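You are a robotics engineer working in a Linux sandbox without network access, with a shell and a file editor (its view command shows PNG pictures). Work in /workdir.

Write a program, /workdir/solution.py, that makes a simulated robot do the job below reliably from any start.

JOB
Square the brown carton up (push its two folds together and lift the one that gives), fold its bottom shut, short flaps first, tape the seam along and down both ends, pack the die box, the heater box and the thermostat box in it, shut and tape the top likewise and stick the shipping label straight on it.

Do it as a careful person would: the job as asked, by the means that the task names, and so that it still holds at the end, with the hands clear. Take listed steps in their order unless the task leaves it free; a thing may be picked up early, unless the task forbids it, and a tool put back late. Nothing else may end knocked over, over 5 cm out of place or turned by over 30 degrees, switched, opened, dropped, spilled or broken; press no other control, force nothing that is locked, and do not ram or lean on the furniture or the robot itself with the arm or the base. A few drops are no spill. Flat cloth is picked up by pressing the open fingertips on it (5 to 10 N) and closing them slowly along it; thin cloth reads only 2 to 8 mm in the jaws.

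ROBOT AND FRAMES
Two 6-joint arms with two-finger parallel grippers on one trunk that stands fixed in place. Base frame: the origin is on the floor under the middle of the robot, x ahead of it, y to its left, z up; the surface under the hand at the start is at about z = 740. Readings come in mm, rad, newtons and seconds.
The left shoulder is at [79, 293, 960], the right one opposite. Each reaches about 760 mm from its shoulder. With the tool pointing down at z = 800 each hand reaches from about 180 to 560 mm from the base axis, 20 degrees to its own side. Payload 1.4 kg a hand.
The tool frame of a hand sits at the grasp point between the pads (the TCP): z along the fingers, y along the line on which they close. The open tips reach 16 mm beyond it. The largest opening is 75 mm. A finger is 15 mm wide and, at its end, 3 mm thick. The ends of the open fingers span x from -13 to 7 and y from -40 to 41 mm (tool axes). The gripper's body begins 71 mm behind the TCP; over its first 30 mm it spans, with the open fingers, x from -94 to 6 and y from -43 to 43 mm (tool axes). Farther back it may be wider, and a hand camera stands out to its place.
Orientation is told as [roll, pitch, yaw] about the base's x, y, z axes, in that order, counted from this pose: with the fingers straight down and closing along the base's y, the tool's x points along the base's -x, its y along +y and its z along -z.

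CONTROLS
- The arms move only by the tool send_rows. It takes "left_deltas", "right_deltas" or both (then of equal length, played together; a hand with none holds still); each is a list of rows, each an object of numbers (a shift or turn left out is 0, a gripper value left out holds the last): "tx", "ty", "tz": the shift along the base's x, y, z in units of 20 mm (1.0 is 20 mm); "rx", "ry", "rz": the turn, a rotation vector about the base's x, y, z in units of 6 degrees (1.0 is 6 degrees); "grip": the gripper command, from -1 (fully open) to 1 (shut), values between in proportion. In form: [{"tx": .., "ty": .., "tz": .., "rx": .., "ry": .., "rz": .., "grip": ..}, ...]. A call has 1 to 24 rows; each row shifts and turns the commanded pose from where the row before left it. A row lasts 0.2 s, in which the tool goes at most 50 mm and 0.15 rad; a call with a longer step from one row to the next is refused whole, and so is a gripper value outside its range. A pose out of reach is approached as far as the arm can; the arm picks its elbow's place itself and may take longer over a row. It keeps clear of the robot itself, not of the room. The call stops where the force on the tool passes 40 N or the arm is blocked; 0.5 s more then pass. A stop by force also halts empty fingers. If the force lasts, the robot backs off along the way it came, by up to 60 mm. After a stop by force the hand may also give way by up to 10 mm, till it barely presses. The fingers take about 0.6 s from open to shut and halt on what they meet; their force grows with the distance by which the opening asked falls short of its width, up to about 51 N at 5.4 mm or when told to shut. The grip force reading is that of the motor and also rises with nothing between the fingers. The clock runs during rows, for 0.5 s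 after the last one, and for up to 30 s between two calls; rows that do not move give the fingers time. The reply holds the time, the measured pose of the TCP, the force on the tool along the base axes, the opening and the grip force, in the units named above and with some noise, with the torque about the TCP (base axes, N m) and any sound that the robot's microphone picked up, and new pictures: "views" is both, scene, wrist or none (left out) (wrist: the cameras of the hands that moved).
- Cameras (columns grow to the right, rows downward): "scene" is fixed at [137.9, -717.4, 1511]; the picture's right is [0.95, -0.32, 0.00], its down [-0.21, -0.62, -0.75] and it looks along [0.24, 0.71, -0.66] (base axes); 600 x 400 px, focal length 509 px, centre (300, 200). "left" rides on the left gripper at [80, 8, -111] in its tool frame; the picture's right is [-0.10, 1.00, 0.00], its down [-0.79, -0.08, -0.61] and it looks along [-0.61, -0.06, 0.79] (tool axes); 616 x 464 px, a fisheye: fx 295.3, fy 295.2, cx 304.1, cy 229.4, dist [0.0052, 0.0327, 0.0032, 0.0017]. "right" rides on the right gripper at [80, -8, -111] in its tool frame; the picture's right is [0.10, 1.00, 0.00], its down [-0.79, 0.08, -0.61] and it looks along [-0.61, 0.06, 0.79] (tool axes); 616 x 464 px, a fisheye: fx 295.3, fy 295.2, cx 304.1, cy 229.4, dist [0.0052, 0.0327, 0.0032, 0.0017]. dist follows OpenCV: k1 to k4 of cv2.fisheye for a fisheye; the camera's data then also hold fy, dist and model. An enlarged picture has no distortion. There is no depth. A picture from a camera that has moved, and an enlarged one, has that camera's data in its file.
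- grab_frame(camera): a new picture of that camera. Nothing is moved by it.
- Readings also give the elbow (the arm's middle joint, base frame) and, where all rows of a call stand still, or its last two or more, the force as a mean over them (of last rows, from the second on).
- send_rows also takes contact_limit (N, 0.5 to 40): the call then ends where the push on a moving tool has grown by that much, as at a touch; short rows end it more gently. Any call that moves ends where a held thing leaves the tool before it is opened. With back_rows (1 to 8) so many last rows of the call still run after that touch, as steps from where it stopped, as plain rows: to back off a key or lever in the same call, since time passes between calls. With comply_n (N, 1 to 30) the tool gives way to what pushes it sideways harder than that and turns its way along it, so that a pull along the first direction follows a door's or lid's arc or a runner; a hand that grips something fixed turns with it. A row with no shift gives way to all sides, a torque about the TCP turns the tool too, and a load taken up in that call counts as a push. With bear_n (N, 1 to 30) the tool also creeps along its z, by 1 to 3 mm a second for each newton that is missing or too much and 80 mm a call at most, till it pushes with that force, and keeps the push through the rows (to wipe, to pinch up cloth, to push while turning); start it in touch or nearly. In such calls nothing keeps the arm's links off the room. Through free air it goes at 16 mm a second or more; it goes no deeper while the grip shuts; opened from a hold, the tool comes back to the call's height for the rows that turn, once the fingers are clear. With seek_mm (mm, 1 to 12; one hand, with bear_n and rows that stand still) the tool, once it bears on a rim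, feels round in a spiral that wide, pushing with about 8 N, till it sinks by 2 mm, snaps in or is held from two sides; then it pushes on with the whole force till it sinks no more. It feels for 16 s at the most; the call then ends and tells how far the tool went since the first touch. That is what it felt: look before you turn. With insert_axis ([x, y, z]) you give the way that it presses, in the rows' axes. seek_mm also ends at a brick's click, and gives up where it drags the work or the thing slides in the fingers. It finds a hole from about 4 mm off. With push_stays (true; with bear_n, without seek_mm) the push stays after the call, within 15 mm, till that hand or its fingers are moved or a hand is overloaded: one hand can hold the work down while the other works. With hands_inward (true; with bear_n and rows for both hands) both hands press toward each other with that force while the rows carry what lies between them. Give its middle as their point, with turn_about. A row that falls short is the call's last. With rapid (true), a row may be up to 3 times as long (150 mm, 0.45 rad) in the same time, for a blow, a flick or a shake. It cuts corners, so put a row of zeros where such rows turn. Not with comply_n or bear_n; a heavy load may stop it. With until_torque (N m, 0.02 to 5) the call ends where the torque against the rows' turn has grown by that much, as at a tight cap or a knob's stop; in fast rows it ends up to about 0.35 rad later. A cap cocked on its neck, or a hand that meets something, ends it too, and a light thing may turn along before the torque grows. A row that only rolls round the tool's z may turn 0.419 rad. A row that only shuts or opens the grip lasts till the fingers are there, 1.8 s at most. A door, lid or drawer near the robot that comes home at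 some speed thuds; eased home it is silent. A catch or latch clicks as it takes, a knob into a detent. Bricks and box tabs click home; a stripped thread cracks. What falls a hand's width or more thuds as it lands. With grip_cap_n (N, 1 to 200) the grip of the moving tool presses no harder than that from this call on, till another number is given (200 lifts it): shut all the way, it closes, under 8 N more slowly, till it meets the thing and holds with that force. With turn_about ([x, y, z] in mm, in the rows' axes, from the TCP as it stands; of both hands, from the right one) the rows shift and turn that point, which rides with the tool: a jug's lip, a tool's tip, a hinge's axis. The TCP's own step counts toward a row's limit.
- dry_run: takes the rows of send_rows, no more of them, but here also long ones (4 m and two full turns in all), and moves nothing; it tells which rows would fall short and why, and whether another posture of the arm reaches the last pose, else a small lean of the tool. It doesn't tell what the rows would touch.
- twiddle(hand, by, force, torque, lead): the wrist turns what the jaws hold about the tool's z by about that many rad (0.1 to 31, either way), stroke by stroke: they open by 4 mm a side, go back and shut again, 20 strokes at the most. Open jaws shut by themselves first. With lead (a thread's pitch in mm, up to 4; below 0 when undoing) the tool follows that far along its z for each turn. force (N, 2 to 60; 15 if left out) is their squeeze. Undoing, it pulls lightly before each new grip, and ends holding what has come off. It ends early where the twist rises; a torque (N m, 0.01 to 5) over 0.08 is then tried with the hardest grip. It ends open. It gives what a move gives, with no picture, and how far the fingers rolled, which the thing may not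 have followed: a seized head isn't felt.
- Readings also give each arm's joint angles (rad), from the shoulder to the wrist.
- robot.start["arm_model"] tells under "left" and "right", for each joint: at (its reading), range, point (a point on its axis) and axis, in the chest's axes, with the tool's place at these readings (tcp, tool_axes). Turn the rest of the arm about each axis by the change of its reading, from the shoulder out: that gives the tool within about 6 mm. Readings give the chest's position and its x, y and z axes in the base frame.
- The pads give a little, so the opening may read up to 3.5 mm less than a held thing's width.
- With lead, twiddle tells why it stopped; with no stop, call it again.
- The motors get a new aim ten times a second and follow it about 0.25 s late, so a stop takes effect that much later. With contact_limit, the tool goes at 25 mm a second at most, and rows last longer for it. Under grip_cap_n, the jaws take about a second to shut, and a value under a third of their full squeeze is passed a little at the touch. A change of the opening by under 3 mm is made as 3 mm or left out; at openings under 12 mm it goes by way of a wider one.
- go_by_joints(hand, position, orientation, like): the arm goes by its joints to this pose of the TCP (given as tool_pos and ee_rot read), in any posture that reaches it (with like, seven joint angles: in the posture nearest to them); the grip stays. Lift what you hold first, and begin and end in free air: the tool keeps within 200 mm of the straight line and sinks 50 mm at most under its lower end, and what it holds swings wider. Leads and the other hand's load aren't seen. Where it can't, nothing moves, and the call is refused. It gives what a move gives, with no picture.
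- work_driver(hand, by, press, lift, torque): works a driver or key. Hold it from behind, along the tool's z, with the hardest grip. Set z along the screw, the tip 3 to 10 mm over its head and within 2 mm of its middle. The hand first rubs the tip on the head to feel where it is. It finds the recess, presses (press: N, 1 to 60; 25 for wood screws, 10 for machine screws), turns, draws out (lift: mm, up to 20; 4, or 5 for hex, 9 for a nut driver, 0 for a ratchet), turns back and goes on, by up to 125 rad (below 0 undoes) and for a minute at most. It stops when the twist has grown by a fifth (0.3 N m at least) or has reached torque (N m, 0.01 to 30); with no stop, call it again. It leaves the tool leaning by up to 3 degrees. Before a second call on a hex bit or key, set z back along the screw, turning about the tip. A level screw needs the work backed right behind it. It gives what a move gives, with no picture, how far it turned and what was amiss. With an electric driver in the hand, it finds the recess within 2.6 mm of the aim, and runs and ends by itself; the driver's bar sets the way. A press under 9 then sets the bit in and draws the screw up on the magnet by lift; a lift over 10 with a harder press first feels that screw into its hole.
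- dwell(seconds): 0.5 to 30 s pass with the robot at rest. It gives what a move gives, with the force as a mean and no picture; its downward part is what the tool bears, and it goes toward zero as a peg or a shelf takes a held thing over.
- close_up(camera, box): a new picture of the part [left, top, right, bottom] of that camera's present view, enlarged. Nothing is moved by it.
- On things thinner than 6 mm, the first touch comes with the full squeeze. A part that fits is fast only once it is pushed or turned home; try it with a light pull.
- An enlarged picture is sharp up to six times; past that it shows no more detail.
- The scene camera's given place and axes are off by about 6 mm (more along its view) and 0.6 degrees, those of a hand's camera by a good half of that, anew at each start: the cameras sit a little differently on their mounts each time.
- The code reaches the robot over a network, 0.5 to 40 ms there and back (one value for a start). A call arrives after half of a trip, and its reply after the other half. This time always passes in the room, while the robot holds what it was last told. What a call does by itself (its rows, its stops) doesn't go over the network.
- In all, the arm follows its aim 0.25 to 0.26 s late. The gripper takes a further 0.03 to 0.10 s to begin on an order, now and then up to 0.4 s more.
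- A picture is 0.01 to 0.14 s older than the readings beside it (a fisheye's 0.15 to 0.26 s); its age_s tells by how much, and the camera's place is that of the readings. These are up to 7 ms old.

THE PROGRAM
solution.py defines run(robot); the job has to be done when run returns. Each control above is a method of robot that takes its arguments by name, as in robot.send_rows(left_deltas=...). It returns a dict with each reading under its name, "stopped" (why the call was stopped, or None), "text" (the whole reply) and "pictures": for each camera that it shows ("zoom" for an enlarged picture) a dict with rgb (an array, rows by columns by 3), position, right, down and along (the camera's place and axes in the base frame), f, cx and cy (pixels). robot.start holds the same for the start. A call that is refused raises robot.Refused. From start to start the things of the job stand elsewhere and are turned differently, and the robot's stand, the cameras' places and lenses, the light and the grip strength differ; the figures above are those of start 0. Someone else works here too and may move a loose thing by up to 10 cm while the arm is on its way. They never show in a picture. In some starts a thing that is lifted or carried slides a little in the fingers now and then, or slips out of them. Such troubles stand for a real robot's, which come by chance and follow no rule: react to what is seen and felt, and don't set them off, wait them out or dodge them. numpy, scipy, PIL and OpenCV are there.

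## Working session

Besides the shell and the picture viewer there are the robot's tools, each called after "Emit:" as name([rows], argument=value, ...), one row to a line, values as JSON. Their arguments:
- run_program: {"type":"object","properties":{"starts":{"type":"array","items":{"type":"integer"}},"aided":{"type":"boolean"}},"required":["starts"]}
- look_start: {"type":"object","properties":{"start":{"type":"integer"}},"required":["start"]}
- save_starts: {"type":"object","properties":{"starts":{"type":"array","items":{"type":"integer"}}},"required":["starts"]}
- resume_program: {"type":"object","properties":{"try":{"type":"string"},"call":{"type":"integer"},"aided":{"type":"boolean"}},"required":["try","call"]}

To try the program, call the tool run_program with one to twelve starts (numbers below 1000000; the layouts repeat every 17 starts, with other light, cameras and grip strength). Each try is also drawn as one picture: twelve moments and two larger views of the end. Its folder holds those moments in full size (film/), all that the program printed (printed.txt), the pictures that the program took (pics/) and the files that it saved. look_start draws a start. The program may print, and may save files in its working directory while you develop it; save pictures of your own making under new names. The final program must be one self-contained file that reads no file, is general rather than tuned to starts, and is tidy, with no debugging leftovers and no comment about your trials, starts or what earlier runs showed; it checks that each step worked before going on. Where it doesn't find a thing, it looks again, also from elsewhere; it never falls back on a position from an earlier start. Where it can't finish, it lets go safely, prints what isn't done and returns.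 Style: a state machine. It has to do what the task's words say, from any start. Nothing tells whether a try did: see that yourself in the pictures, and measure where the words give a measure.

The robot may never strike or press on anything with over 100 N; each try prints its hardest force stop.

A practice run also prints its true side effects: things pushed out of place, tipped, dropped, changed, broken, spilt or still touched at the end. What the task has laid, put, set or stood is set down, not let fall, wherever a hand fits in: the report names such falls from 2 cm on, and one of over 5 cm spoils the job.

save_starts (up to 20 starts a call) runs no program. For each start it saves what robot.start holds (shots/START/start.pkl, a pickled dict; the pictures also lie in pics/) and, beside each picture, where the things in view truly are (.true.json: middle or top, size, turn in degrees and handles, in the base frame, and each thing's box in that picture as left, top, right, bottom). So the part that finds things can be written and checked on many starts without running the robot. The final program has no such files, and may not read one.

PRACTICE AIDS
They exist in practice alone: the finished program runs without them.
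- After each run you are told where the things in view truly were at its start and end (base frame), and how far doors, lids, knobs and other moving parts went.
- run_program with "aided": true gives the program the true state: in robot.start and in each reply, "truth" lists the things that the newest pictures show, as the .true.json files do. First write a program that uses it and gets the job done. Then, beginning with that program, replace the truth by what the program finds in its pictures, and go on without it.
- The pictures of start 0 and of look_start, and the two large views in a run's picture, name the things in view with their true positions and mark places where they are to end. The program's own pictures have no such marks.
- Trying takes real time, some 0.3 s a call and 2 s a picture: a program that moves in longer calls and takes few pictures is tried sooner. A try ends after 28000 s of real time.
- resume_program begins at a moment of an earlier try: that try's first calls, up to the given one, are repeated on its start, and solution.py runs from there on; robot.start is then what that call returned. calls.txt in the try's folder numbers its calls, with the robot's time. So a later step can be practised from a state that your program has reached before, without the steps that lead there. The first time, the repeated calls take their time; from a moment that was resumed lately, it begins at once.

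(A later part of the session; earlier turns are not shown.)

```bash
cd /workdir && cat src/h_job.py
```

```text
# ---------------------------------------------------------------- the job

def tilted(degrees):
    """Tool axes with x along x and the fingers down, but pointing along x by so much."""
    return frame(V(sind(degrees), 0, -cosd(degrees)), x=EX)


def box_grips(box, rolls=(0,), shifts=(0, -20, 20)):
    length, width, height = 2*box.form[0].half
    grips = []
    for turn in (0, 180) + (90, 270)*int(length < 70):
        across = length if turn % 180 else width
        for tilt, roll, shift, extra in grid((15, 0, -18, -35, -50), rolls, shifts if length > 70 else (0,), (24, 14)):
            grips.append(Grip(rz(turn) @ V(shift, 0, height - 4), rz(turn) @ rot(EX, roll) @ tilted(tilt), across, min(75, across + extra),
                              14, 0.3*abs(roll) + 0.05*abs(tilt) + 0.1*abs(shift) + 0.5*(24 - min(extra, 75 - across))))
    return grips


def packing_grips(box):
    length, width, height = 2*box.form[0].half
    return [Grip(rz(turn) @ V(12*(length > 70), 0, height - 1), rz(turn) @ tilted(15), width, width + extra, 14, 0.5*(24 - extra))
            for turn in (0, 180) for extra in (23, 14)]


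HANDLE = V(-62, -19, 25)
TURNING_GRIPS = [Grip(HANDLE, rot(EY, -pitch) @ DOWN, 20, 52, 200, 0.1*pitch) for pitch in (5, 20, 35)]
TAPING_GRIP = Grip(HANDLE, tilted(33), 20, 52, 200)
ROLLER = V(141, -50, 29)
SHORT_FOLD = ((-2, 58, 0, 2), (20, 55, 20, 4), (41, 43, 45, 4), (52, 22, 70, 4), (53, 2, 90, 4), (52, -11, 90, 4))
LONG_FOLD = ((-4, 58, 0, 2), (8, 58, 15, 5), (20, 56, 25, 7), (41, 43, 45, 7), (52, 22, 70, 6), (53, 4, 90, 6), (53, 2, 90, 9))
LANES = {'die box': (1, 42, 44, 16), 'heater box': (1, 40, -22, 0), 'thermostat box': (-1, 65, -15, 0)}


class Job(Hands):
    """The state machine. Each state looks, acts, checks what came of it and names the next state."""

    TRIES = 7

    def __init__(self, rig):
        super().__init__(rig)
        self.visits, self.troubled, self.gun_moved = collections.Counter(), False, False
        self.folded = self.taped = 0
        self.fold_height = 6.8

    def step(self, state):
        if self.troubled:
            self.recover()
        return getattr(self, state)()

    def run(self, state='survey'):
        while state != 'done':
            stage = state, self.carton.form.lower_shut, self.folded, self.taped, len(self.packed)
            self.tries = self.visits[stage] = self.visits[stage] + 1
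            if self.tries > self.TRIES:
                return
            try:
                state = self.step(state)
            except Trouble as why:
                print(f"{state.replace('_', ' ')}: {why}")
                state, self.troubled = why.remedy or state, True

    def recover(self):
        """Frees the hands, so that a state can begin anew."""
        self.back_off()
        for h, (name, _) in list(self.held.items()):
            self.put(h, self.things[name].x)
        self.troubled = False

    def survey(self):
        self.sight.survey()
        self.measure_table()
        return 'ready_gun'

    def measure_table(self):
        """The table reaches at least as far as what stands on it; the room's wall may be right beside that."""
        feet = np.vstack([self.things[name].corners() for name in (*BOXES, 'label feeder')] + [self.carton.place - 70*EX])
        self.feet, self.left_end = feet, max(340, feet[:, 1].max())
        self.space.room_parts.append(Block((500, self.left_end + 290, 1000), (2000, 400, 2000)))

    def front(self, y):
        """From where on there is table for certain."""
        return np.minimum(330, (self.feet[:, 0] + 0.12*np.abs(self.feet[:, 1] - np.asarray(y)[..., None])).min(-1))

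    def best_grip(self, h, name, grips, *states):
        rate = np.min([self.rate_grips(h, name, grips, x) for x in states], 0)
        worth = np.minimum(rate, 15) - [grip.cost for grip in grips] - 100*(rate < 3)
        return grips[np.argmax(worth)], worth.max()

    def gun_stand(self):
        """Where the gun lies so that the hand can take it from the front, out of the carton's way."""
        gun, roll, options = self.things['tape gun'], GUN[1].centre*FLAT, []
        start = on_table(self.gun_home) + rz(self.gun_home[2]) @ roll
        for dx, dy, yaw in grid((0, -30, 30, -60), (0, -35, -70), (45, 58, 70, 82)):
            x = V(*(start + V(dx, dy, 0) - rz(yaw) @ roll)[:2], yaw)
            balls = gun.balls()
            room = (self.space.distance(on_table(x) + balls[:, :3] @ rz(yaw).T, ['tape gun']) - balls[:, 3]).min()
            reach = min(self.rate_grips(RIGHT, 'tape gun', [TAPING_GRIP], x)[0],
                        self.best_grip(RIGHT, 'tape gun', TURNING_GRIPS, gun.x, x)[1] + 8)
            cost = 0.03*abs(dx) - 0.03*dy + 0.1*max(0, start[1] + dy + 470) + 0.2*max(0, self.front(x[1]) + 40 - start[0] - dx)
            options.append((min(room, 25) + min(reach, 18) - cost, x))
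        return max(options, key=lambda option: option[0])[1]

    def move_gun(self, x):
        gun = self.things['tape gun']
        self.take(RIGHT, 'tape gun', self.best_grip(RIGHT, 'tape gun', TURNING_GRIPS, gun.x, x)[0])
        grip, self.gun_moved = self.held[RIGHT][1], True
        self.rig.move(right=[grip.goal(gun.x + s*(x - gun.x), up=25) for s in (0.5, 1)], speed=100, turn=30)
        self.put(RIGHT, x)

    def ready_gun(self):
        self.sight.locate('tape gun')
        if not self.gun_moved:
            self.gun_home = self.things['tape gun'].x.copy()
        self.move_gun(self.gun_stand())
        return 'make_room'

    def squaring_room(self, x):
        """Points that the carton and the fingers pass while it is squared up."""
        wall = [(-170 - d, v, d + 5) for d in range(0, 101, 20) for v in np.linspace(-121, 121, 9)]
        fingers = [(u, v, z) for u, z in ((-200, 15), (-235, 50), (-265, 80), (205, 15), (235, 55)) for v in (-20, 0, 25, 50)]
        return np.vstack([on_table(x) + np.array(wall + fingers) @ rz(x[2]).T, self.sweep([x], [0])])

    def working_room(self, place):
        """Points that the standing carton passes as it is turned."""
        return on_table(place) + np.array([r*toward(a) + z*EZ for r in (50, 100, 135) for a in range(0, 360, 12) for z in (20, 75)])

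    def choose_places(self):
        """Where the carton is squared up, and where it then stands."""
        fixed, yaw = ['carton', *BOXES], self.carton.x[2]
        front = float(self.front(-120))

        def worth(points):
            near = np.minimum(self.space.distance(points, ['carton']), 15)
            return 2*min(self.space.distance(points, fixed).min(), 20) + 0.3*np.mean(np.sort(near)[:10]).clip(-20)
        self.bench = max(grid((370, 385, 400, 415), range(-170, -99, 15)),
                         key=lambda p: worth(self.working_room(p)) - 0.1*abs(p[1] + 125) - 0.15*abs(p[0] - max(385, front + 90)))
        self.packing_place = max(((self.rig.arm[LEFT].base + 490*toward(a))[:2] for a in np.arange(-54, -46, 1.5)),
                                 key=lambda p: worth(self.working_room(p)) - 0.15*abs(p[0] - max(370, front + 70)))
        self.flat_place = max(grid(range(340, 441, 20), range(-230, -39, 15), yaw + wrap(V(-90, -98, -82) - yaw)),
                              key=lambda x: worth(self.squaring_room(x)) - 0.4*abs(wrap(x[2] + 90))
                              - 0.04*abs(x[1] + 130) - 0.1*abs(x[0] - 385) - 0.3*max(0, front + 60 - x[0]))
        states, sides, _ = self.way_for_carton(self.flat_place, BOXES)
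        self.keep_free = np.vstack([self.sweep(states, sides), self.squaring_room(self.flat_place),
                                    self.working_room(self.bench), self.working_room(self.packing_place)])

    def spots_for(self, name):
        """Free places for a box, from which it can be packed; the handiest first."""
        box = self.things[name]
        xs = grid(range(220, 541, 20), np.arange(60, self.left_end, 20), range(0, 180, 15))
        R, part = turns(xs[:, 2]), box.form[0]
        places = np.column_stack([xs[:, :2], np.full(len(xs), TABLE)])
        rim = places[:, None] + (part.centre + grid(np.linspace(-1, 1, 6), (-1, 0, 1), (0,))*part.half) @ np.swapaxes(R, 1, 2)
        room = self.space.distance(rim, [name]).min(1)
        keep = (room > 18) & (rim[..., 1].max(1) < self.left_end) & (rim[..., 0].min(1) > self.front(xs[:, 1]) - 10)
        xs, R, places, room = xs[keep], R[keep], places[keep], room[keep]
        aside = part.distance((self.keep_free - places[:, None]) @ R).min(1)
        reach = np.max([np.min([self.space.rate(LEFT, places + R @ (grip.at - back*grip.R[:, 2]), R @ grip.R, TCP, gap=grip.opening,
                                                without=[name]) for back in (0, 70)], 0) for grip in packing_grips(box)[::2]], 0)
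        worth = np.minimum(reach, 15) + 0.4*np.minimum(room, 50) + np.minimum(aside, 25) - 0.02*np.linalg.norm(places - box.place, axis=1)
        return [xs[k] for k in np.argsort(-worth) if reach[k] > 5 and aside[k] > 10]

    def move_box(self, name):
        """Sets a box down at a better place; tells whether there is one that the hand gets it to."""
        box = self.things[name]
        grips = box_grips(box)
        grips = [grip for grip, rate in zip(grips, self.rate_grips(LEFT, name, grips, box.x)) if rate > 3]
        if not grips:
            return self.drag_box(name)
        for spot in self.spots_for(name)[:40]:
            grip, worth, x = max(((*self.best_grip(LEFT, name, grips, box.x, x), x) for x in (spot, spot - V(0, 0, 180))),
                                 key=lambda option: option[1])
            if worth > -50:
                self.take(LEFT, name, grip)
                self.put(LEFT, x)
                return True
        return False

    def drag_box(self, name):
        """Slides a box that the hand can only take askew to where it gets at it better; tells whether it could."""
        box = self.things[name]
        grip, worth = self.best_grip(LEFT, name, box_grips(box, range(-30, 31, 10), range(-44, 45, 22)), box.x)
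        balls, square, options = box.balls(), box_grips(box), []
        for shift in grid(range(-75, 76, 25), range(-75, 76, 25), (0,)):
            way = box.place + balls[:, :3] @ box.axes.T + np.linspace(0, 1, 5)[:, None, None]*shift
            room, (x, y, _) = (self.space.distance(way, [name]) - balls[:, 3]).min(1), way[-1].T
            on_top = (shift[0] > 0 or x.min() > self.front(y).max()) and (shift[1] <= 0 or y.max() < self.left_end)
            if on_top and room.min() >= min(room[0], 5) and self.rate_grips(LEFT, name, [grip], box.x + shift)[0] > 3:
                options.append((self.best_grip(LEFT, name, square, box.x + shift)[1] + 0.1*min(room[-1], 40) - 0.02*norm(shift), box.x + shift))
        better, x = max(options, key=lambda option: option[0], default=(-100, None))
        if min(worth, better) < -50:
            return False
        self.grasp(LEFT, name, grip)
        self.rig.move(left=self.held[LEFT][1].goal(x, up=1, push=TOUCH), speed=50)
        self.leave(LEFT, x)
        return True

    def make_room(self):
        """Moves the boxes that lie where the carton has to go."""
        self.choose_places()
        room = {name: self.things[name].blocks()[0].distance(self.keep_free).min() for name in BOXES}
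        for name in sorted(BOXES, key=room.get):
            if room[name] < 8:
                self.sight.locate(name)
                if self.move_box(name):
                    return 'make_room'
        return 'square_up'

    def square_up(self):
        """Opens the carton, unless it shows to be open."""
        carton = self.carton
        self.sight.locate('carton')
        carton.skews = ()
        if carton.x[3] > 70:
            return 'stand_up'
        if carton.x[3] < 9:
            carton.x[3], carton.doubt[3] = 2, 0
            clear = self.space.distance(self.squaring_room(carton.x[:3]), ['carton']).min() > 5
            if not clear or (np.abs(carton.x[:3] - self.flat_place) > V(30, 25, 7)).any():
                self.shift_carton(self.flat_place, V(12, 8, 5))
        u, v, _ = carton.axes.T

        def slanted(degrees):
            return rot(v, degrees) @ rz(carton.x[2] + 90) @ DOWN
        anchor, hinge = self.touch_folds(u, slanted)
        try:
            self.lift_fold(anchor, hinge, u, slanted)
            self.overbend(anchor, hinge, u, slanted)
        finally:
            carton.x[:2], carton.skews, carton.doubt[3] = (anchor + 103*u)[:2], (85, 58, 30, 2), 12
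            self.lose_sight(carton.place + 30*u, (320, 250, 150))
        return 'square_up'

    def touch_folds(self, u, slanted):
        """Plants the left fingers behind the left fold and sets the right ones to the right fold, at just its height.

        Returns where the left ones are, and the crease about which the right ones then swing."""
        rig, carton = self.rig, self.carton
        half, rise = 100 + 70*cosd(carton.x[3]), 140*(sind(carton.x[3]) - sind(2))

        def tips(height, **how):
            return {LEFT: Goal(carton.place - (half + 12)*u + height*EZ, slanted(-28), 0, **how),
                    RIGHT: Goal(carton.place + (half + 16)*u + (height + rise)*EZ, slanted(25), 0, **how)}
        self.space.approach(**tips(70))
        self.sight.recheck('carton', *HANDS)
        rig.move(**tips(22), settle=2)
        rig.move(**tips(-7, push=TOUCH), speed=60)
        level = rig.where(RIGHT)[2] + 0.32*rig.force(RIGHT)[2] + self.fold_height if carton.flat else TABLE + rise
        foot, aim = rig.where(LEFT)*FLAT, level
        rig.move(left=Goal(rig.where(LEFT), push=-7*EZ))
        for _ in range(4):
            rig.move(right=Goal(foot + (2*half + 26)*u + aim*EZ), speed=40, settle=0.8)
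            rig.move(right=Goal(foot + (2*half - 12)*u + aim*EZ, push=TOUCH), speed=25)
            anchor, start = rig.where(LEFT), rig.where(RIGHT)
            if abs(level - start[2]) < 1.2 or not carton.flat:
                break
            aim += 0.8*(level - start[2])
        return anchor, start - 140*(cosd(carton.x[3])*u + sind(carton.x[3])*EZ)

    def lift_fold(self, anchor, hinge, u, slanted):
        """Pushes the folds together and lifts the right one, till the walls are past square."""
        rig, skew = self.rig, self.carton.x[3]

        def push(angle, force):
            at = hinge + 140*(cosd(angle)*u + sind(angle)*EZ)
            line = unit(at - anchor)
            return (Goal(R=slanted(-max(28, angle - 60)), push=max(0, force - 4)*line - 7*EZ),
                    Goal(at, slanted(25 + 0.3*min(angle, 40)), push=-force*line))

        def go(*steps):
            for left, right in (push(*step) for step in steps if step[0] >= skew):
                rig.move(left=left, right=right, speed=60)
            return norm(rig.where(RIGHT) - rig.where(LEFT))
        if self.carton.flat:
            for force in (8, 16):
                span = go((skew, force))
                if span < 325:
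                    self.fold_height -= 1.8
                    raise Trouble('the fingers slip over the fold')
            if span - go((8, 16), (15, 16), (25, 12)) < 2.5:
                go((12, 12), (skew, 8), (skew, 0))
                self.fold_height += 1.3
                raise Trouble("the carton doesn't open")
        go((25, 5), (40, 4), (55, 2), (70, 2), (85, 2), (100, 2))
        expect(norm(rig.lag(RIGHT)) < 25, "the fold doesn't rise")

    def overbend(self, anchor, hinge, u, slanted):
        """Hooks the right fingers over the raised fold and holds the walls well past square, so that they stay up."""
        rig, corner = self.rig, hinge + 140*(cosd(100)*u + sind(100)*EZ) + 3*(EZ - u)

        def over(at, slant, beyond=20):
            return Goal(at + rot(cross(EZ, u), slant - 17) @ (2*u - beyond*EZ), slanted(slant) @ rot(EY, 0.6*slant - 12), push=TOUCH)

        def swing(radius, *angles):
            rig.move(right=[over(corner - 144*EZ + radius*(cosd(a)*u + sind(a)*EZ), -25) for a in angles], speed=60)
        rig.move(right=[over(corner, 20, 8), over(corner, 0, 14), over(corner - 4*EZ, -25)], speed=40)
        rig.move(left=[Goal(anchor + 12*(EZ - u), push=TOUCH), Goal(anchor + 110*EZ - 90*u), Goal(anchor + 170*EZ - 200*u, slanted(-28))], speed=100)
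        swing(140, 105, 120, 132, 141)
        rig.call('dwell', seconds=20)
        swing(144, 135, 120, 105, 90, 75)
        rig.move(right=Goal(corner + 70*u + 41*EZ))

    def stand_up(self):
        """Stands the lying carton on its far end."""
        carton = self.carton
        self.sight.locate('carton')
        if carton.form.lying:
            self.roll_carton(38 if carton.form.lower_shut else 33, 33, self.bench, carton.form._replace(lying=False))
            self.sight.locate('carton')
            expect(not carton.form.lying, "the carton doesn't stand")
        carton.forms, carton.doubt[3:] = [], (4, 3, 3, 3, 3)
        self.folded = self.taped = 0
        return 'pack' if carton.form.lower_shut else 'fold_short_flap'

    def fold_short_flap(self):
        self.turn_carton(-90)
        self.fold(self.folded, SHORT_FOLD, 55)
        self.folded += 1
        return 'fold_short_flap' if self.folded < 2 else 'crease_short_flaps'

    def crease_short_flaps(self):
        """Holds both well past flat for a while. Then they stay down, and the long flaps don't catch on their edges."""
        rig, carton = self.rig, self.carton
        self.turn_carton(-90)
        creases = {LEFT if inward[1] < 0 else RIGHT: (crease, inward) for crease, inward in map(carton.crease, (0, 1))}
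        axes = {h: rz(heading(inward)) @ self.lean(h, (16, 22), [(crease + 47*inward + z*EZ, heading(inward)) for z in (70, -45)], twists=(0,))
                for h, (crease, inward) in creases.items()}

        def both(*steps, **how):
            rig.move(**{h: [Goal(crease + d*inward + z*EZ, axes[h], 0, force and -force*EZ) for d, z, force in steps]
                        for h, (crease, inward) in creases.items()}, **how)
        self.space.approach(**{h: Goal(crease + 30*inward + 90*EZ, axes[h], 0) for h, (crease, inward) in creases.items()})
        self.sight.recheck('carton', *HANDS)
        both((30, 60, None), settle=3)
        carton.forms = [carton.form, carton.form.folded(85, 0, 1)]
        both((40, 38, 2), (52, 22, 4), (52, 5, 4), (51, -15, 4), (48, -30, 4), (45, -45, 4), speed=70)
        rig.call('dwell', seconds=25)
        both((52, -10, 3), (52, 20, 1), speed=70)
        both((30, 90, None))
        carton.form, carton.forms = carton.forms[1], []
        return 'fold_long_flap'

    def fold_long_flap(self):
        self.turn_carton(-45)
        self.carton.x[2] = wrap(self.carton.x[2] + 45, 180) - 45
        self.fold(self.folded, LONG_FOLD, 48, 'crease_short_flaps')
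        self.folded += 1
        return 'fold_long_flap' if self.folded < 4 else 'tape_end'

    def tape_end(self):
        """Tapes up the far end and along the seam till past its middle; the left hand holds the flaps down at first."""
        rig, carton = self.rig, self.carton
        yaw = -45 - 180*self.taped
        self.shift_carton(V(*self.bench, yaw))
        self.sight.locate('tape gun')
        self.take(RIGHT, 'tape gun', TAPING_GRIP)

        def roller(far, up, push=None, aside=0):
            along, grip = -toward(carton.x[2] + 180*self.taped), self.held[RIGHT][1]
            ahead, back = -cosd(15)*EZ - sind(15)*along, sind(15)*EZ - cosd(15)*along
            return Goal(carton.top + far*along + up*EZ + aside*cross(along, EZ), np.column_stack([ahead, back, cross(ahead, back)]) @ grip.R,
                        push=None if push is None else push[0]*along - push[1]*EZ, point=grip.R.T @ (ROLLER - grip.at))

        def holder(up, push=None):
            along = -toward(carton.x[2] + 180*self.taped)
            return Goal(carton.top + 55*along + up*EZ, frame(-sind(35)*along - cosd(35)*EZ, y=cross(along, EZ)), 70,
                        None if push is None else -push[0]*along - push[1]*EZ)
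        self.space.approach(left=holder(75), right=roller(-150, 55))
        self.sight.recheck('carton', LEFT, 'scene', tolerance=25)
        self.check_grip(RIGHT, TAPE, LEFT)
        along, point = -toward(carton.x[2] + 180*self.taped), roller(0, 0).point
        rig.move(left=holder(50), right=roller(-140, -65), settle=2, speed=100)
        for steps in ((30, 1), (18, 4)), ((9, 6), (2, 8)):
            rig.move(left=[holder(up, (0, force)) for up, force in steps], speed=50)
            rig.steer(LEFT, [EZ])
        top = 2 - self.press(LEFT, -EZ, 13)
        expect(abs(top) < 14, "the long flaps don't go down")
        carton.forms, rig.heard = [carton.form, carton.form._replace(flaps=Form.SHUT)], ''
        rig.move(right=roller(-118, -65, (1, 0)), speed=40)
        wall = -118 + self.press(RIGHT, along, 5, point)
        expect(abs(wall + 116) < 16, "the roller doesn't meet the carton's end")
        for up in (-45, -22, -3):
            rig.move(left=holder(top, (3, 13)), right=roller(wall, up, (5, -1)), speed=30)
            rig.steer(RIGHT, [along], point, 0.3)
            expect(up < -22 or 'rip' in rig.heard, "the tape doesn't take")
        aside = -4
        rig.move(left=holder(top, (0, 13)), right=[roller(wall, 6, (3, -1)), roller(wall, 18, (0, 0)), roller(wall + 26, 20, None, aside)],
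                 speed=40, settle=4)
        rig.move(right=[roller(wall + 27, up, (0.1*force, force), aside) for up, force in ((12, 1), (10, 9))], speed=30)
        for far in (-76, -62, -44, -22, 3, 30):
            rig.move(right=roller(far, 10, (1, 8), aside), speed=35)
            expect(norm(rig.lag(RIGHT, point)) < 32, "the roller doesn't run along the seam")
            aside -= 0.7*(aside + rig.lag(RIGHT, point) @ cross(along, EZ))
            if far == -62:
                rig.move(left=[holder(12, (0, 0)), Goal(holder(25).at + 70*along), Goal(holder(60).at + 130*along)], speed=120)
        rig.move(right=[roller(30, 12, (0, 0), aside), roller(25, 40), roller(-40, 110)], speed=100)
        self.put(RIGHT, self.things['tape gun'].x)
        return 'check_tape'

    def check_tape(self):
        carton = self.carton
        self.stand_aside(*HANDS)
        view, out = self.sight.locate('carton'), toward(carton.x[2] + 180*self.taped)
        seam = [carton.top + far*out + side*cross(EZ, out) for far in range(-5, 101, 5) for side in (-12, 12)]
        expect(self.sight.shows(view, 'orange', np.array(seam)) > 0.9, "the tape isn't on the seam", 'tape_end')
        self.taped += 1
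        carton.form, carton.forms = carton.forms[1], []
        return 'tape_end' if self.taped < 2 else 'stick_label' if carton.form.lower_shut else 'tip_over'

    def tip_over(self):
        """Lays the carton on its side, with the taped bottom away from the robot."""
        carton = self.carton
        self.sight.locate('carton')
        if not carton.form.lower_shut:
            self.turn_carton(-90)
            self.roll_carton(45, 116, self.bench, Form(True, True, Form.OPEN), Form(False, True, Form.OPEN))
            self.sight.locate('carton')
            expect(carton.form.lower_shut, "the carton doesn't lie down")
        carton.forms = []
        return 'stand_up'

    def lane(self, name):
        """Where a box goes in the carton, as a function of the way along, aside and up, and of the hand's lean: its origin and axes."""
        along = toward(wrap(self.carton.x[2] - 45, 180) + 45)
        outward, along = cross(along, EZ), LANES[name][0]*along
        return lambda a, w, up, lean: (self.carton.place + a*along + w*outward + (8 + up)*EZ, rot(cross(outward, EZ), lean) @ rz(heading(along)))

    def pack(self):
        """Packs the next box: the long ones side by side at one end, the small one at the other."""
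        rig, carton = self.rig, self.carton
        name = next(name for name in LANES if name not in self.packed)
        box = self.things[name]
        self.turn_carton(-137, self.packing_place)
        self.stand_aside(RIGHT)
        self.sight.locate(name, free=[LEFT])
        grip, worth = self.best_grip(LEFT, name, packing_grips(box), box.x)
        if worth < -50:
            expect(self.move_box(name), f'no way to take the {name}')
            return 'pack'
        self.take(LEFT, name, grip)
        _, a, w, lean = LANES[name]

        def goal(*where, **how):
            origin, axes = self.lane(name)(*where)
            axes = axes @ rz(180*(grip.R[0, 0] < 0))
            return Goal(origin + axes @ grip.at, axes @ grip.R, point=TCP, **how)
        grip, near = self.held[LEFT][1], a - 15
        high = next((k for k in range(10, 40, 5) if self.space.rate(LEFT, goal(near, 0, 182, k).at, goal(near, 0, 182, k).R, TCP) > 10), 40)
        way = [(near, 0, 182, high), (near, 0.3*w, 70, max(lean, 6)), (a, w, 50, lean)]
        self.space.approach(left=goal(*way[0]))
        self.sight.recheck('carton', LEFT, 'scene', tolerance=25)
        self.feel_grip(LEFT)
        rig.move(left=goal(*way[0]), settle=3)
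        rig.move(left=[goal(*where) for where in way[1:]], speed=100, settle=3)
        expect(self.lower(LEFT, [goal(a, w, up, lean, push=TOUCH) for up in (32, 21, 12)]) < 12, f"the {name} doesn't go down")
        self.let_go(LEFT, grip.width + 7)
        self.packed.append(name)
        rig.move(left=[goal(*where) for where in way[::-1]], speed=120)
        return 'pack' if len(self.packed) < len(LANES) else 'fold_short_flap'

    def stick_label(self):
        """Peels the label off by its free end, lays it on from the other end, and presses it on."""
        rig, carton, feeder = self.rig, self.carton, self.things['label feeder']
        self.turn_carton(-90)
        self.stand_aside(RIGHT)
        self.sight.locate('label feeder', free=[LEFT])

        def jaws(along, pitch, side):
            return frame(cosd(pitch)*along - sind(pitch)*EZ, x=side*cross(EZ, along))

        def pinch(back, up=0, **how):
            return Goal(feeder.place - (47 + back)*feeder.axes[:, 1] + (75 + up)*EZ, jaws(feeder.axes[:, 1], pitch, side), **how)

        def laying(slope, back=0, up=0, **how):
            along = toward(wrap(carton.x[2] + 90, 180) - 90)
            middle = carton.top + 26*cross(along, EZ)
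            return Goal(middle + (57 - back)*along - 101*(cosd(slope)*along - sind(slope)*EZ) + up*EZ, jaws(along, 32, side), **how)
        options = []
        for pitch, side in grid((30, 25, 20, 36, 42, 48), (1, -1)):
            goals = pinch(0), pinch(45), pinch(0, 130), laying(46, 0, 35), laying(8), laying(8, 90, 50)
            rate = min(self.space.rate(LEFT, goal.at, goal.R, gap=26, touching=['carton', 'label feeder']) for goal in goals)
            options.append((min(rate, 15) - 0.3*abs(pitch - 30), pitch, side))
        _, pitch, side = max(options)
        self.space.approach(left=pinch(45, gap=26))
        self.sight.recheck('label feeder', LEFT, 'scene', tolerance=25)
        rig.move(left=pinch(30), settle=2)
        rig.move(left=pinch(0), speed=50, settle=2)
        rig.move(left=Goal(gap=0, push=TOUCH), hold=4, cap=200)
        rig.move(left=[pinch(0, up) for up in (75, 130)], speed=50)
        tcp, R = rig.pose(LEFT)
        rig.arm[LEFT].held = np.array([(x, -y, z, 16) for x in (-24, 24) for z, y in ((45, 0), (80, 0), (110, 0), (80, 20), (110, 30), (80, -20), (110, -30))], float)
        self.space.approach(left=laying(46, 0, 35))
        rig.arm[LEFT].held = np.zeros((0, 4))
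        self.sight.recheck('carton', 'scene', LEFT, tolerance=25)
        rig.move(left=laying(46, 0, 20), settle=2)
        rig.move(left=[laying(slope) for slope in (44, 35, 25, 15, 10)], speed=40)
        along = toward(wrap(carton.x[2] + 90, 180) - 90)
        middle = carton.top + 26*cross(along, EZ)
        axes = rz(heading(-along)) @ self.lean(RIGHT, (24, 32), [(middle + far*along + up*EZ, heading(-along)) for far in (36, -38) for up in (0, 60)])

        def dab(far):
            rig.move(right=Goal(middle + far*along + 20*EZ, axes, 0))
            rig.move(right=[Goal(middle + far*along, push=-force*EZ) for force in (1, 8)], speed=40, hold=2)
        self.space.approach(right=Goal(middle + 36*along + 60*EZ, axes, 0))
        dab(36)
        rig.move(left=Goal(gap=22, push=TOUCH), hold=3)
        rig.move(left=[laying(8, back, push=TOUCH) for back in (4, 50)], speed=25)
        rig.move(left=laying(8, 110, 70), speed=100)
        for far in (36, 0, -40):
            if far < 36:
                dab(far)
            rig.move(right=Goal(middle + far*along + 20*EZ), speed=80)
        return 'return_gun'

    def return_gun(self):
        gun = self.things['tape gun']
        self.stand_aside(LEFT)
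        self.sight.locate('tape gun')
        if norm(gun.x[:2] - self.gun_home[:2]) > 15 or abs(wrap(gun.x[2] - self.gun_home[2])) > 8:
            self.move_gun(V(*self.gun_home[:2], gun.x[2] + wrap(self.gun_home[2] - gun.x[2])))
            return 'return_gun'
        self.stand_aside(*HANDS)
        return 'done'
```

```bash
cd /workdir && cat src/g_skill.py src/d_space.py
```

```text
# ---------------------------------------------------------------- the hands' skills

class Grip:
    """How a thing is held: the TCP and the tool's axes in the thing's own axes, the width between the jaws, and its drawbacks."""

    def __init__(self, at, R, width, opening, squeeze, cost=0.0):
        self.at, self.R, self.width, self.opening, self.squeeze, self.cost = at, R, width, opening, squeeze, cost

    def goal(self, x, up=0.0, back=0.0, **how):
        R = rz(x[2]) @ self.R
        return Goal(on_table(x) + rz(x[2]) @ self.at + up*EZ - back*R[:, 2], R, point=TCP, **how)


class Hands:
    """What the hands can do."""
    SIDES = {LEFT: 0, RIGHT: 180}
    CLAMP_RANGE = -138, -42

    def __init__(self, rig):
        self.rig, self.space = rig, Space(rig)
        self.sight = Sight(rig, self.space)
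        self.things, self.carton = self.sight.things, self.sight.things['carton']
        self.held, self.packed = {}, []

    def stand_aside(self, *hands):
        self.space.make_way(self.sight.wide.eye, self.carton.corners(), hands, 270)

    def lean(self, h, slants, spots, later=(), twists=(0, -25, 25)):
        """Axes in which shut fingers best reach these spots (a place and the heading of the push), as for a push along x.

        At the later spots the carton has come along."""
        options = grid(slants, range(-30, 55, 10), twists, (1, -1))
        R = np.array([frame(V(tand(slant), side*tand(pitch), -1), y=-side*EX) @ rz(twist) for slant, pitch, twist, side in options])
        rate = np.min([self.space.rate(h, at, rz(a) @ R, gap=0, tips=False, **{how: ['carton']})
                       for how, places in (('touching', spots), ('without', later)) for at, a in places], 0)
        best = np.argmax(np.minimum(rate, 22) - np.abs(options[:, :3] - V(slants[0], 10, 0)) @ V(0.15, 0.05, 0.08))
        expect(rate[best] > -5, f'no room for the {h} hand')
        return R[best]

    def press(self, h, normal, force, point=TIP):
        """Presses on a face that is about where the hand is meant to be; returns how much farther on it is."""
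        start = self.rig.wanted(h, point)[0]
        for _ in range(4):
            self.rig.move(**{h: Goal(push=force*normal, point=point)})
            at = self.rig.wanted(h, point)[0]
            beyond = (self.rig.where(h, point) - at) @ normal
            self.rig.move(**{h: Goal(at + beyond*normal, push=force*normal, point=point)}, speed=60)
            if abs(beyond) < 3:
                break
        return (self.rig.where(h, point) - start) @ normal

    def clamp(self, path, half, hover, squeeze, planted=None):
        """Takes the carton between the shut fingers of both hands and carries it along a path of middles and headings.

        The flat one is first pushed up to a planted hand, so that the tips on the table get under its thin edge."""
        rig, (first, a), (last, b) = self.rig, path[0], path[-1]
        stops = [(first, a), (first + hover*EZ, a), *path[1:], (last + hover*EZ, b)]
        R, offset, wide = {}, dict.fromkeys(HANDS, np.zeros(3)), 11 if planted else 20

        def facing(h, c):
            return self.SIDES[h] - 90 + 0.6*(c + 90)
        for h, side in self.SIDES.items():
            spots = [(middle - (half + wide - 4)*toward(c + side), facing(h, c)) for middle, c in stops]
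            R[h] = self.lean(h, (12, 20, 4) if planted else (32, 40, 48, 22), spots[:2], spots[2:])

        def goals(middle, c, out, force=None, lift=0, down=0):
            return {h: Goal(middle + offset[h] - (half + out)*toward(c + side), rz(facing(h, c)) @ R[h], 0,
                            None if force is None else force*toward(c + side) + (lift - down*(h == planted))*EZ)
                    for h, side in self.SIDES.items()}

        def go(*steps, **how):
            rig.move(**{h: [goals(*step)[h] for step in steps] for h in HANDS}, **how)

        def check(c):
            span = (rig.where(RIGHT) - rig.where(LEFT)) @ toward(c)
            expect(-25 < span - 2*half < 15, "the carton isn't between the fingers")
        self.space.approach(**goals(first + hover*EZ, a, wide + 6))
        self.sight.recheck('carton', *HANDS)
        go((first + 25*bool(planted)*EZ, a, wide), settle=3)
        if planted:
            go((first - 6*EZ, a, wide, 0), speed=60)
            offset = {h: (rig.where(h) - first + 0.25*rig.force(h))*EZ + 1.5*(1 - 2*(h == planted))*EZ for h in HANDS}
            back = toward(a + self.SIDES[planted])
            go((first, a, wide, 0, 0, 6), (first - (wide + 4)*back, a, -4, 0, 0, 6), speed=30)
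            go((first - wide*back, a, 0, squeeze, 0, 6), speed=30)
        else:
            go((first, a, wide, 0), (first, a, -4, 0), (first, a, 0, squeeze/2), (first, a, 0, squeeze), speed=40)
        check(a)
        for k in range(1, len(path), 3):
            for h in HANDS:
                rig.steer(h, [toward(path[k - 1][1]), EZ][:1 + bool(planted)])
            go(*[(middle, c, 0, squeeze, 0.7*len(self.packed)) for middle, c in path[k:k + 3]], speed=70, turn=20)
            check(path[k:k + 3][-1][1])
        go((last, b, 0, 0), (last + 3*EZ, b, wide, 0), speed=60)
        go((last + hover*EZ, b, wide + 6))

    def quarter_turns(self, yaw, turn):
        """Splits a turn of the carton into clampings: for each the side that is taken (0 to 3) and the share of the turn done."""
        steps, done = [], 0.0
        while not steps or abs(turn - done) > 2:
            headings = wrap(yaw + done + 90*np.arange(4) + 90) - 90
            gains = np.clip(headings + turn - done, *self.CLAMP_RANGE) - headings
            usable = (headings >= self.CLAMP_RANGE[0] - 3) & (headings <= self.CLAMP_RANGE[1] + 3)
            side = int(np.argmin(np.abs(turn - done - gains) + 1000*~usable + 3*(np.arange(4) % 2)))
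            done += gains[side]
            steps.append((side, min(1.0, done/turn) if abs(turn) > 2 else 1.0))
        return steps[:-1] + [(steps[-1][0], 1.0)]

    def sweep(self, states, sides):
        """Points that the carton covers in these states, with room for the fingers on these sides."""
        a, b = self.carton.reach()
        sheet = grid(np.linspace(-a, a, int(a/15)), np.linspace(-b, b, int(b/15)), [15] if self.carton.flat else [25, 75])
        fingers = grid((-1, 1), (-15, 0, 15), (45,)) if self.carton.flat else np.zeros((0, 3))
        return np.vstack([on_table(x) + np.vstack([sheet, fingers*V((a, b)[side % 2] + 35, 1, 1) @ rz(90*side).T]) @ rz(x[2]).T
                          for x, side in zip(states, sides)])

    def way_for_carton(self, target, loose=()):
        """The clearest way to a place and heading: its states, the side that is clamped at each, and the least room on it."""
        start = self.carton.x[:3]
        steps = self.quarter_turns(start[2], target[2] - start[2])
        shares = np.concatenate([np.linspace(a, b, 6) for a, (_, b) in zip([0] + [share for _, share in steps], steps)])
        sides = np.repeat([side for side, _ in steps], 6)
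        ways = []
        for bulge in grid((0, -25, 25, -50), (0, -25, 25, -50, 50), (0,)):
            states = start + shares[:, None]*(target - start) + np.sin(math.pi*shares)[:, None]*bulge
            room = np.array([self.space.distance(self.sweep([x], [side]), ['carton', *loose]).min() for x, side in zip(states, sides)])
            ways.append((np.minimum(room, 20).mean() + min(room[1:].min(), 15) - 0.04*norm(bulge), states, room[1:].min()))
            if ways[-1][0] >= 35:
                break
        _, states, room = max(ways, key=lambda way: way[0])
        return states, sides, room

    def shift_carton(self, target, slack=V(15, 15, 5)):
        """Slides the carton to a place and heading."""
        carton = self.carton
        for _ in range(7):
            self.sight.locate('carton')
            if (np.abs(carton.x[:3] - target) < slack).all():
                return
            states, sides, _ = self.way_for_carton(target)
            height = TABLE if carton.flat else carton.middle()[2] + 18
            path = [(V(x, y, height), wrap(yaw + 90*sides[0])) for x, y, yaw in states[:6]]
            lifted = [(middle + (11 if carton.flat else 4)*EZ, a) for middle, a in path]
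            how = (70, 5 if sides[0] % 2 else 8, RIGHT if sides[0] == 2 else LEFT) if carton.flat else (90, 6)
            self.clamp([path[0], *lifted, path[-1]], carton.reach()[sides[0] % 2] + carton.flat, *how)
            carton.x[:3] = states[5]
        raise Trouble("the carton doesn't go where it should")

    def turn_carton(self, degrees, place=None):
        """Slides the standing carton to its place, with either end toward this heading."""
        yaw = self.carton.x[2]
        self.shift_carton(V(*(self.bench if place is None else place), yaw + wrap(degrees - yaw, 180)))

    def roll_carton(self, before, height, place, form, *others):
        """Rolls the carton a quarter turn away from the robot, into another form, and sets it down at a place.

        It is lifted by a point on its ends, so far before its middle and at this height, and swings round by its own weight."""
        carton = self.carton
        carton.x[2] = a = wrap(carton.x[2] + 90, 180) - 90
        ahead, lying = toward(a + 90), carton.form.lying
        at = carton.place - before*ahead + height*EZ + lying*(height - 72)/tand(carton.x[3])*toward(a)
        beyond = before + (74 if not lying else 52 if carton.form.lower_shut else 121)
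        end = on_table(place) + (height - (74 if lying else 121))*ahead + (beyond - 1)*EZ
        top = end*FLAT + (TABLE + math.hypot(beyond, height) + 18)*EZ - 10*ahead
        path = [(at + s*(top - at), a) for s in np.linspace(0, 1, 4)] + [(top + s*(end - top) + lift*EZ, a) for s, lift in ((0.5, 0), (1, 0), (1, -1))]
        carton.forms = [carton.form, form, *others]
        try:
            self.clamp(path, 104, 100, 5)
            carton.x[:2], carton.form = place, form
        finally:
            carton.x[3], carton.doubt[3] = 90 if form.lower_shut else carton.x[3], 3 if form.lower_shut else 12
            self.lose_sight((carton.x[:2] + place)/2, (220, 300, 176))

    def lose_sight(self, place, size):
        """Till the carton is seen again, the arms keep out of all the room that it may take up."""
        self.space.things['carton'] = unknown = Thing([Block((0, 0, size[2]/2), size)])
        unknown.x = V(*place[:2], self.carton.x[2])

    def fold(self, flap, path, rest, remedy=None):
        """One hand pushes a flap in about its crease, while the other keeps the carton from sliding; it springs back to rest.

        The path gives the fingertips' way inward and upward from the crease, and the slope and strength of their push."""
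        rig, carton = self.rig, self.carton
        crease, inward = carton.crease(flap)
        h, a = (LEFT if inward[1] < 0 else RIGHT), heading(inward)
        across = (carton.LONG, carton.SHORT)[flap > 1] + carton.CARD

        def spot(d, z):
            return crease + d*inward + z*EZ
        before, carton.form = carton.form, carton.form.folded(120, flap)
        try:
            pusher = rz(a) @ self.lean(h, (22, 30, 14), [(spot(*step[:2]), a) for step in [(-25, 90), *path]])
        finally:
            carton.form = before
        backstop = rz(a + 180) @ self.lean(OTHER[h], (25, 33, 17), [(spot(across + d, z), a + 180) for d, z in ((25, 90), (4, -16))])

        def go(*steps, **how):
            rig.move(**{h: [Goal(spot(d, z), pusher, 0, push) for (d, z, push), _ in steps],
                        OTHER[h]: [Goal(spot(across + d, z), backstop, 0, push) for _, (d, z, push) in steps]}, **how)
        self.space.approach(**{h: Goal(spot(-25, 90), pusher, 0), OTHER[h]: Goal(spot(across + 25, 90), backstop, 0)})
        self.sight.recheck('carton', *HANDS)
        crease = carton.crease(flap)[0]
        go(((-22, 57, None), (20, -16, None)), settle=3)
        carton.forms = [before.folded(angle, flap) for angle in (0, rest)]
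        steps = [((d, z, force*(cosd(slope)*inward - sind(slope)*EZ)), (4, -16, -0.7*force*cosd(slope)*inward)) for d, z, slope, force in path]
        go(((-12, 57, TOUCH), (4, -16, TOUCH)), *steps[:-3], speed=60)
        expect((rig.lag(OTHER[h]) - rig.lag(h)) @ inward < 27, "the flap doesn't give", remedy)
        go(*steps[-3:], speed=60, hold=10*(flap > 1))
        expect(norm(rig.lag(h)) < 20, "the flap doesn't go down", remedy)
        go(((50, 22, TOUCH), (10, -16, TOUCH)), ((35, 55, TOUCH), (25, -10, TOUCH)), speed=80)
        go(((25, 90, None), (25, 90, None)))
        carton.form, carton.forms = carton.forms[1], []

    def rate_grips(self, h, name, grips, x):
        """How well a thing in this state can be taken with each grip."""
        at, R = (np.array([getattr(grip, part) for grip in grips]) for part in ('at', 'R'))
        at, R, gaps = on_table(x) + at @ rz(x[2]).T, rz(x[2]) @ R, np.array([grip.opening for grip in grips])
        rate = np.zeros(len(grips))
        for gap in set(gaps):
            k = gaps == gap
            rate[k] = np.min([self.space.rate(h, at[k] - back*R[k, :, 2], R[k], TCP, gap=gap, without=[name]) for back in (0, 35, 70)], 0)
        return rate

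    def grasp(self, h, name, grip):
        rig, arm, thing = self.rig, self.rig.arm[h], self.things[name]
        self.space.approach(**{h: grip.goal(thing.x, back=70, gap=grip.opening)})
        self.sight.recheck(name, h)
        rig.move(**{h: grip.goal(thing.x, back=30)}, settle=2)
        rig.move(**{h: grip.goal(thing.x, push=TOUCH)}, speed=80)
        rig.move(**{h: Goal(gap=0, push=TOUCH)}, hold=7, cap=grip.squeeze)
        if not -6 < rig.gap(h) - grip.width < 4 + 20*abs(grip.R[2, 1]):
            rig.move(**{h: Goal(gap=grip.opening, push=TOUCH)}, hold=3, cap=200)
            raise Trouble(f"the {name} isn't in the fingers")
        off = grip.R.T @ (thing.axes.T @ (rig.where(h, TCP) - thing.place) - grip.at)
        grip = Grip(grip.at + grip.R @ (off*V(1, 0, 1)), grip.R, grip.width, grip.opening, grip.squeeze)
        balls = thing.balls()
        arm.held = np.column_stack([(balls[:, :3] - grip.at) @ grip.R, balls[:, 3]])
        arm.load = thing.weight, arm.held[:, :3].mean(0)
        self.held[h] = name, grip
        del self.space.things[name]

    def take(self, h, name, grip):
        self.grasp(h, name, grip)
        self.rig.move(**{h: self.held[h][1].goal(self.things[name].x, up=25)}, speed=100)

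    def feel_grip(self, h):
        name, grip = self.held[h]
        expect(self.rig.gap(h) > grip.width - 8, f'the {name} has slipped out of the fingers')
        return name, grip

    def check_grip(self, h, form, *cameras):
        """Looks how a held thing sits in the fingers by now."""
        name, grip = self.feel_grip(h)
        tcp, R = self.rig.pose(h)
        axes = R @ grip.R.T
        seen = self.sight.check_hold(h, form, tcp - axes @ grip.at, axes, (5, 1.5, 5, 0.7, 5, 0.7), *cameras)
        if seen is not None:
            origin, axes = seen
            self.held[h] = name, Grip(axes.T @ (tcp - origin), axes.T @ R, grip.width, grip.opening, grip.squeeze)

    def lower(self, h, goals):
        """Takes what a hand holds down through these goals, till it bears on something; returns how far above the last it is."""
        rig = self.rig
        free = rig.force(h)[2]
        for k, goal in enumerate(goals + goals[-1:]*3):
            if k >= len(goals):
                if rig.lag(h, TCP)[2] < 4:
                    break
                rig.steer(h, [EX, EY], TCP, 0.8)
            rig.move(**{h: goal}, speed=50)
            if rig.force(h)[2] - free > 9 and rig.lag(h, TCP)[2] > 3:
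                break
        self.feel_grip(h)
        return (rig.where(h, TCP) - goals[-1].at)[2]

    def let_go(self, h, gap):
        name, _ = self.held.pop(h)
        arm = self.rig.arm[h]
        arm.held, arm.load = np.zeros((0, 4)), None
        self.rig.move(**{h: Goal(gap=gap, push=TOUCH)}, hold=3, cap=200)
        return name

    def put(self, h, x):
        """Sets what a hand holds down on the table."""
        grip = self.held[h][1]
        self.space.approach(**{h: grip.goal(x, up=28)})
        self.rig.move(**{h: grip.goal(x, up=20)}, settle=3)
        self.lower(h, [grip.goal(x, up=up, push=TOUCH) for up in (8, -2)])
        self.leave(h, x)

    def leave(self, h, x):
        name, grip = self.held[h]
        self.things[name].x, self.space.things[name] = x, self.things[name]
        self.let_go(h, grip.opening)
        self.rig.move(**{h: grip.goal(x, back=70)})

    def back_off(self):
        """Takes both hands off whatever they touch; what they have lost is noted as lying about."""
        for h, (name, grip) in list(self.held.items()):
            if self.rig.gap(h) < grip.width - 8:
                self.space.things[self.let_go(h, grip.opening)] = self.things[name]
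        goals = {}
        for h in HANDS:
            at, R = self.rig.where(h), self.rig.wanted(h)[1]
            away = unit((at - self.carton.place)*FLAT)
            ways = np.array([at + far*unit(way) for far in (100, 70, 35, 10) for way in (-R[:, 2], EZ - R[:, 2], EZ, EZ + away)])
            q, margin = self.rig.arm[h].solve(ways - R @ TIP, np.array([R]*len(ways)))
            worth = np.minimum(np.minimum(margin, self.space.room({h: q})), 15) - 0.7*np.arange(len(ways))
            goals[h] = [Goal(at, push=TOUCH), Goal(ways[np.argmax(worth)])]
        self.rig.move(**goals, speed=100)
        self.rig.realign()


# ---------------------------------------------------------------- free space

class Space:
    """Plans the arms' ways among the things that are known."""

    def __init__(self, rig):
        self.rig, self.arm, self.things = rig, rig.arm, {}
        chest = V(*rig.now['chest position'])
        self.body = [Block(chest - 390*EZ, (392, 1100, 600)), Block(chest - 260*EZ, (216, 1000, 600))]
        self.room_parts = [Block((500, 0, TABLE - 200), (2000, 3000, 400))]
        self.random = np.random.default_rng(0)

    def blocks(self, without=()):
        return [block for name, thing in self.things.items() if name not in without for block in thing.blocks()]

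    def distance(self, points, without=()):
        """From each point to the nearest thing."""
        return np.min([block.distance(points) for block in self.blocks(without)], 0)

    def clearance(self, h, q, gap=None, without=(), touching=(), tips=True):
        """Least distance from an arm in these postures to the things, the table and the robot's body.

        The things without are left out; those that it is touching don't count for the fingers, nor does anything for loose tips."""
        centres, radii = self.arm[h].spheres(q, gap)
        body = [Block(block.centre, 2*(block.half + self.rig.berth)) for block in self.body]
        parts = [(body, slice(7 - Arm.LINKS)), (self.blocks([*without, *touching]) + self.room_parts, slice(0 if tips else Arm.TIPS, None)),
                 ([block for name in touching for block in self.things[name].blocks()], slice(Arm.FINGERS, None))]
        return np.min([(block.distance(centres[..., balls, :]) - radii[balls]).min(-1) for blocks, balls in parts for block in blocks], 0)

    def apart(self, left, right, gaps=(None, None)):
        """Least distance between the arms in these postures."""
        (a, ra), (b, rb) = self.arm[LEFT].spheres(left, gaps[0]), self.arm[RIGHT].spheres(right, gaps[1])
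        square = dot(a, a)[..., :, None] + dot(b, b)[..., None, :] - 2*a @ np.swapaxes(b, -1, -2)
        return (np.sqrt(np.maximum(square, 0)) - ra[:, None] - rb).min((-1, -2))

    def room(self, moving, gap=None):
        """Clearance of the moving arms, also from each other."""
        q = {h: moving.get(h, self.arm[h].q) for h in HANDS}
        least = self.apart(q[LEFT], q[RIGHT]) - 25
        for h in moving:
            least = np.minimum(least, self.clearance(h, q[h]))
        return least

    def free(self, start, end, need):
        """Is the straight way by the joints clear? Near its ends less room will do."""
        n = 2 + int(max(np.abs(end[h] - start[h]).max() for h in end)/0.05)
        s = np.linspace(0, 1, n)
        room = self.room({h: start[h] + s[:, None]*(end[h] - start[h]) for h in end})
        steps = np.arange(n)
        return bool((room >= np.minimum(need, np.minimum(room[0] + 3*steps, room[-1] + 3*steps[::-1]) - 2)).all())

    def route(self, h, end):
        """Postures that lead one arm to a posture."""
        arm = self.arm[h]
        start = arm.q
        for need in (25, 12):
            if self.free({h: start}, {h: end}, need):
                return [end]
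            share = self.random.uniform(size=(600, 1))
            vias = start + share*(end - start) + self.random.normal(size=(600, 6))*0.35*self.random.uniform(0.3, 1.5, (600, 1))
            vias = vias[arm.margin(vias) > 10]
            vias = vias[self.room({h: vias}) > need + 10]
            vias = sorted(vias, key=lambda q: norm(q - start) + norm(q - end))[:80]
            first, second = [], []
            for via in vias:
                there, onward = self.free({h: start}, {h: via}, need), self.free({h: via}, {h: end}, need)
                if there and onward:
                    return [via, end]
                first += [via]*there
                second += [via]*onward
            pairs = sorted(((a, b) for a in first[:12] for b in second[:12]), key=lambda pair: norm(pair[0] - pair[1]))
            for a, b in pairs[:40]:
                if self.free({h: a}, {h: b}, need):
                    return [a, b, end]
        return None

    def travel(self, gaps={}, **ends):
        """Takes the named arms to these postures: together if that is clear, else one by one."""
        ends = {h: q for h, q in ends.items() if np.abs(q - self.arm[h].q).max() > 0.005 or h in gaps}
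        if ends and self.free({h: self.arm[h].q for h in ends}, ends, 25):
            return self.rig.move(**{h: Goal(q=q, gap=gaps.get(h)) for h, q in ends.items()})
        while ends:
            for h in ends:
                way = self.route(h, ends[h]) if self.room({h: ends[h]}) > -15 else None
                if way is not None:
                    self.rig.move(**{h: [Goal(q=q, gap=gaps.get(h)) for q in way]})
                    del ends[h]
                    break
            else:
                raise Trouble(f"no free way for the {' or '.join(ends)} arm")

    def rate(self, h, at, R, point=TIP, **how):
        """How well poses are reached: the lesser of the joints' margin (degrees) and the clearance (mm)."""
        q, margin = self.arm[h].solve(at - R @ point, R)
        return np.minimum(margin, self.clearance(h, q, **how) + 5)

    def approach(self, **goals):
        """Takes the named hands to goals in free air."""
        self.travel({h: goal.gap for h, goal in goals.items() if goal.gap is not None},
                    **{h: self.posture(h, goal.at, goal.R, goal.point) for h, goal in goals.items()})

    def posture(self, h, at, R, point=TIP):
        q, margin = self.arm[h].solve(at - R @ point, R)
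        if margin < -5:
            raise Trouble(f'out of reach for the {h} arm')
        return q

    def hiding(self, h, q, eye, points):
        """The share of these points that an arm hides from a camera."""
        centres, radii = self.arm[h].spheres(q)
        sight, offset = unit(points - eye), centres - eye
        along = offset @ sight.T
        hit = (dot(offset, offset)[..., None] - along**2 < (radii[:, None] + 8)**2) & (along < np.linalg.norm(points - eye, axis=1))
        return hit.any(-2).mean(-1)

    def make_way(self, eye, points, hands=HANDS, berth=0):
        """Takes the arms out of a camera's sight of these points, and at least a berth away from them."""
        ends = {}
        for h in hands:
            arm = self.arm[h]
            turns = (0, 20) if h == LEFT else (-100, -80, -60, -40, -20, 0, 20)
            q = np.radians([(turn, lift, bend, np.clip(pitch - lift - bend, -70, 70), 90, 0) for turn in turns
                            for lift in (-40, -20, 0, 20) for bend in (60, 80, 100, 120) for pitch in (120, 160)])
            q[:, 5] = np.clip(arm.q[5], -0.8, 0.8)
            q = np.vstack([arm.q, q])
            near = np.linalg.norm((arm.spheres(q)[0] - points.mean(0))*FLAT, axis=-1).min(1) < berth
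            cost = np.abs(q - arm.q).max(1) + 12*self.hiding(h, q, eye, points) + 10*near
            ends[h] = q[np.argmin(cost + 20*((self.room({h: q}) < 30) | (arm.margin(q) < 8)))]
        self.travel(**ends)
```

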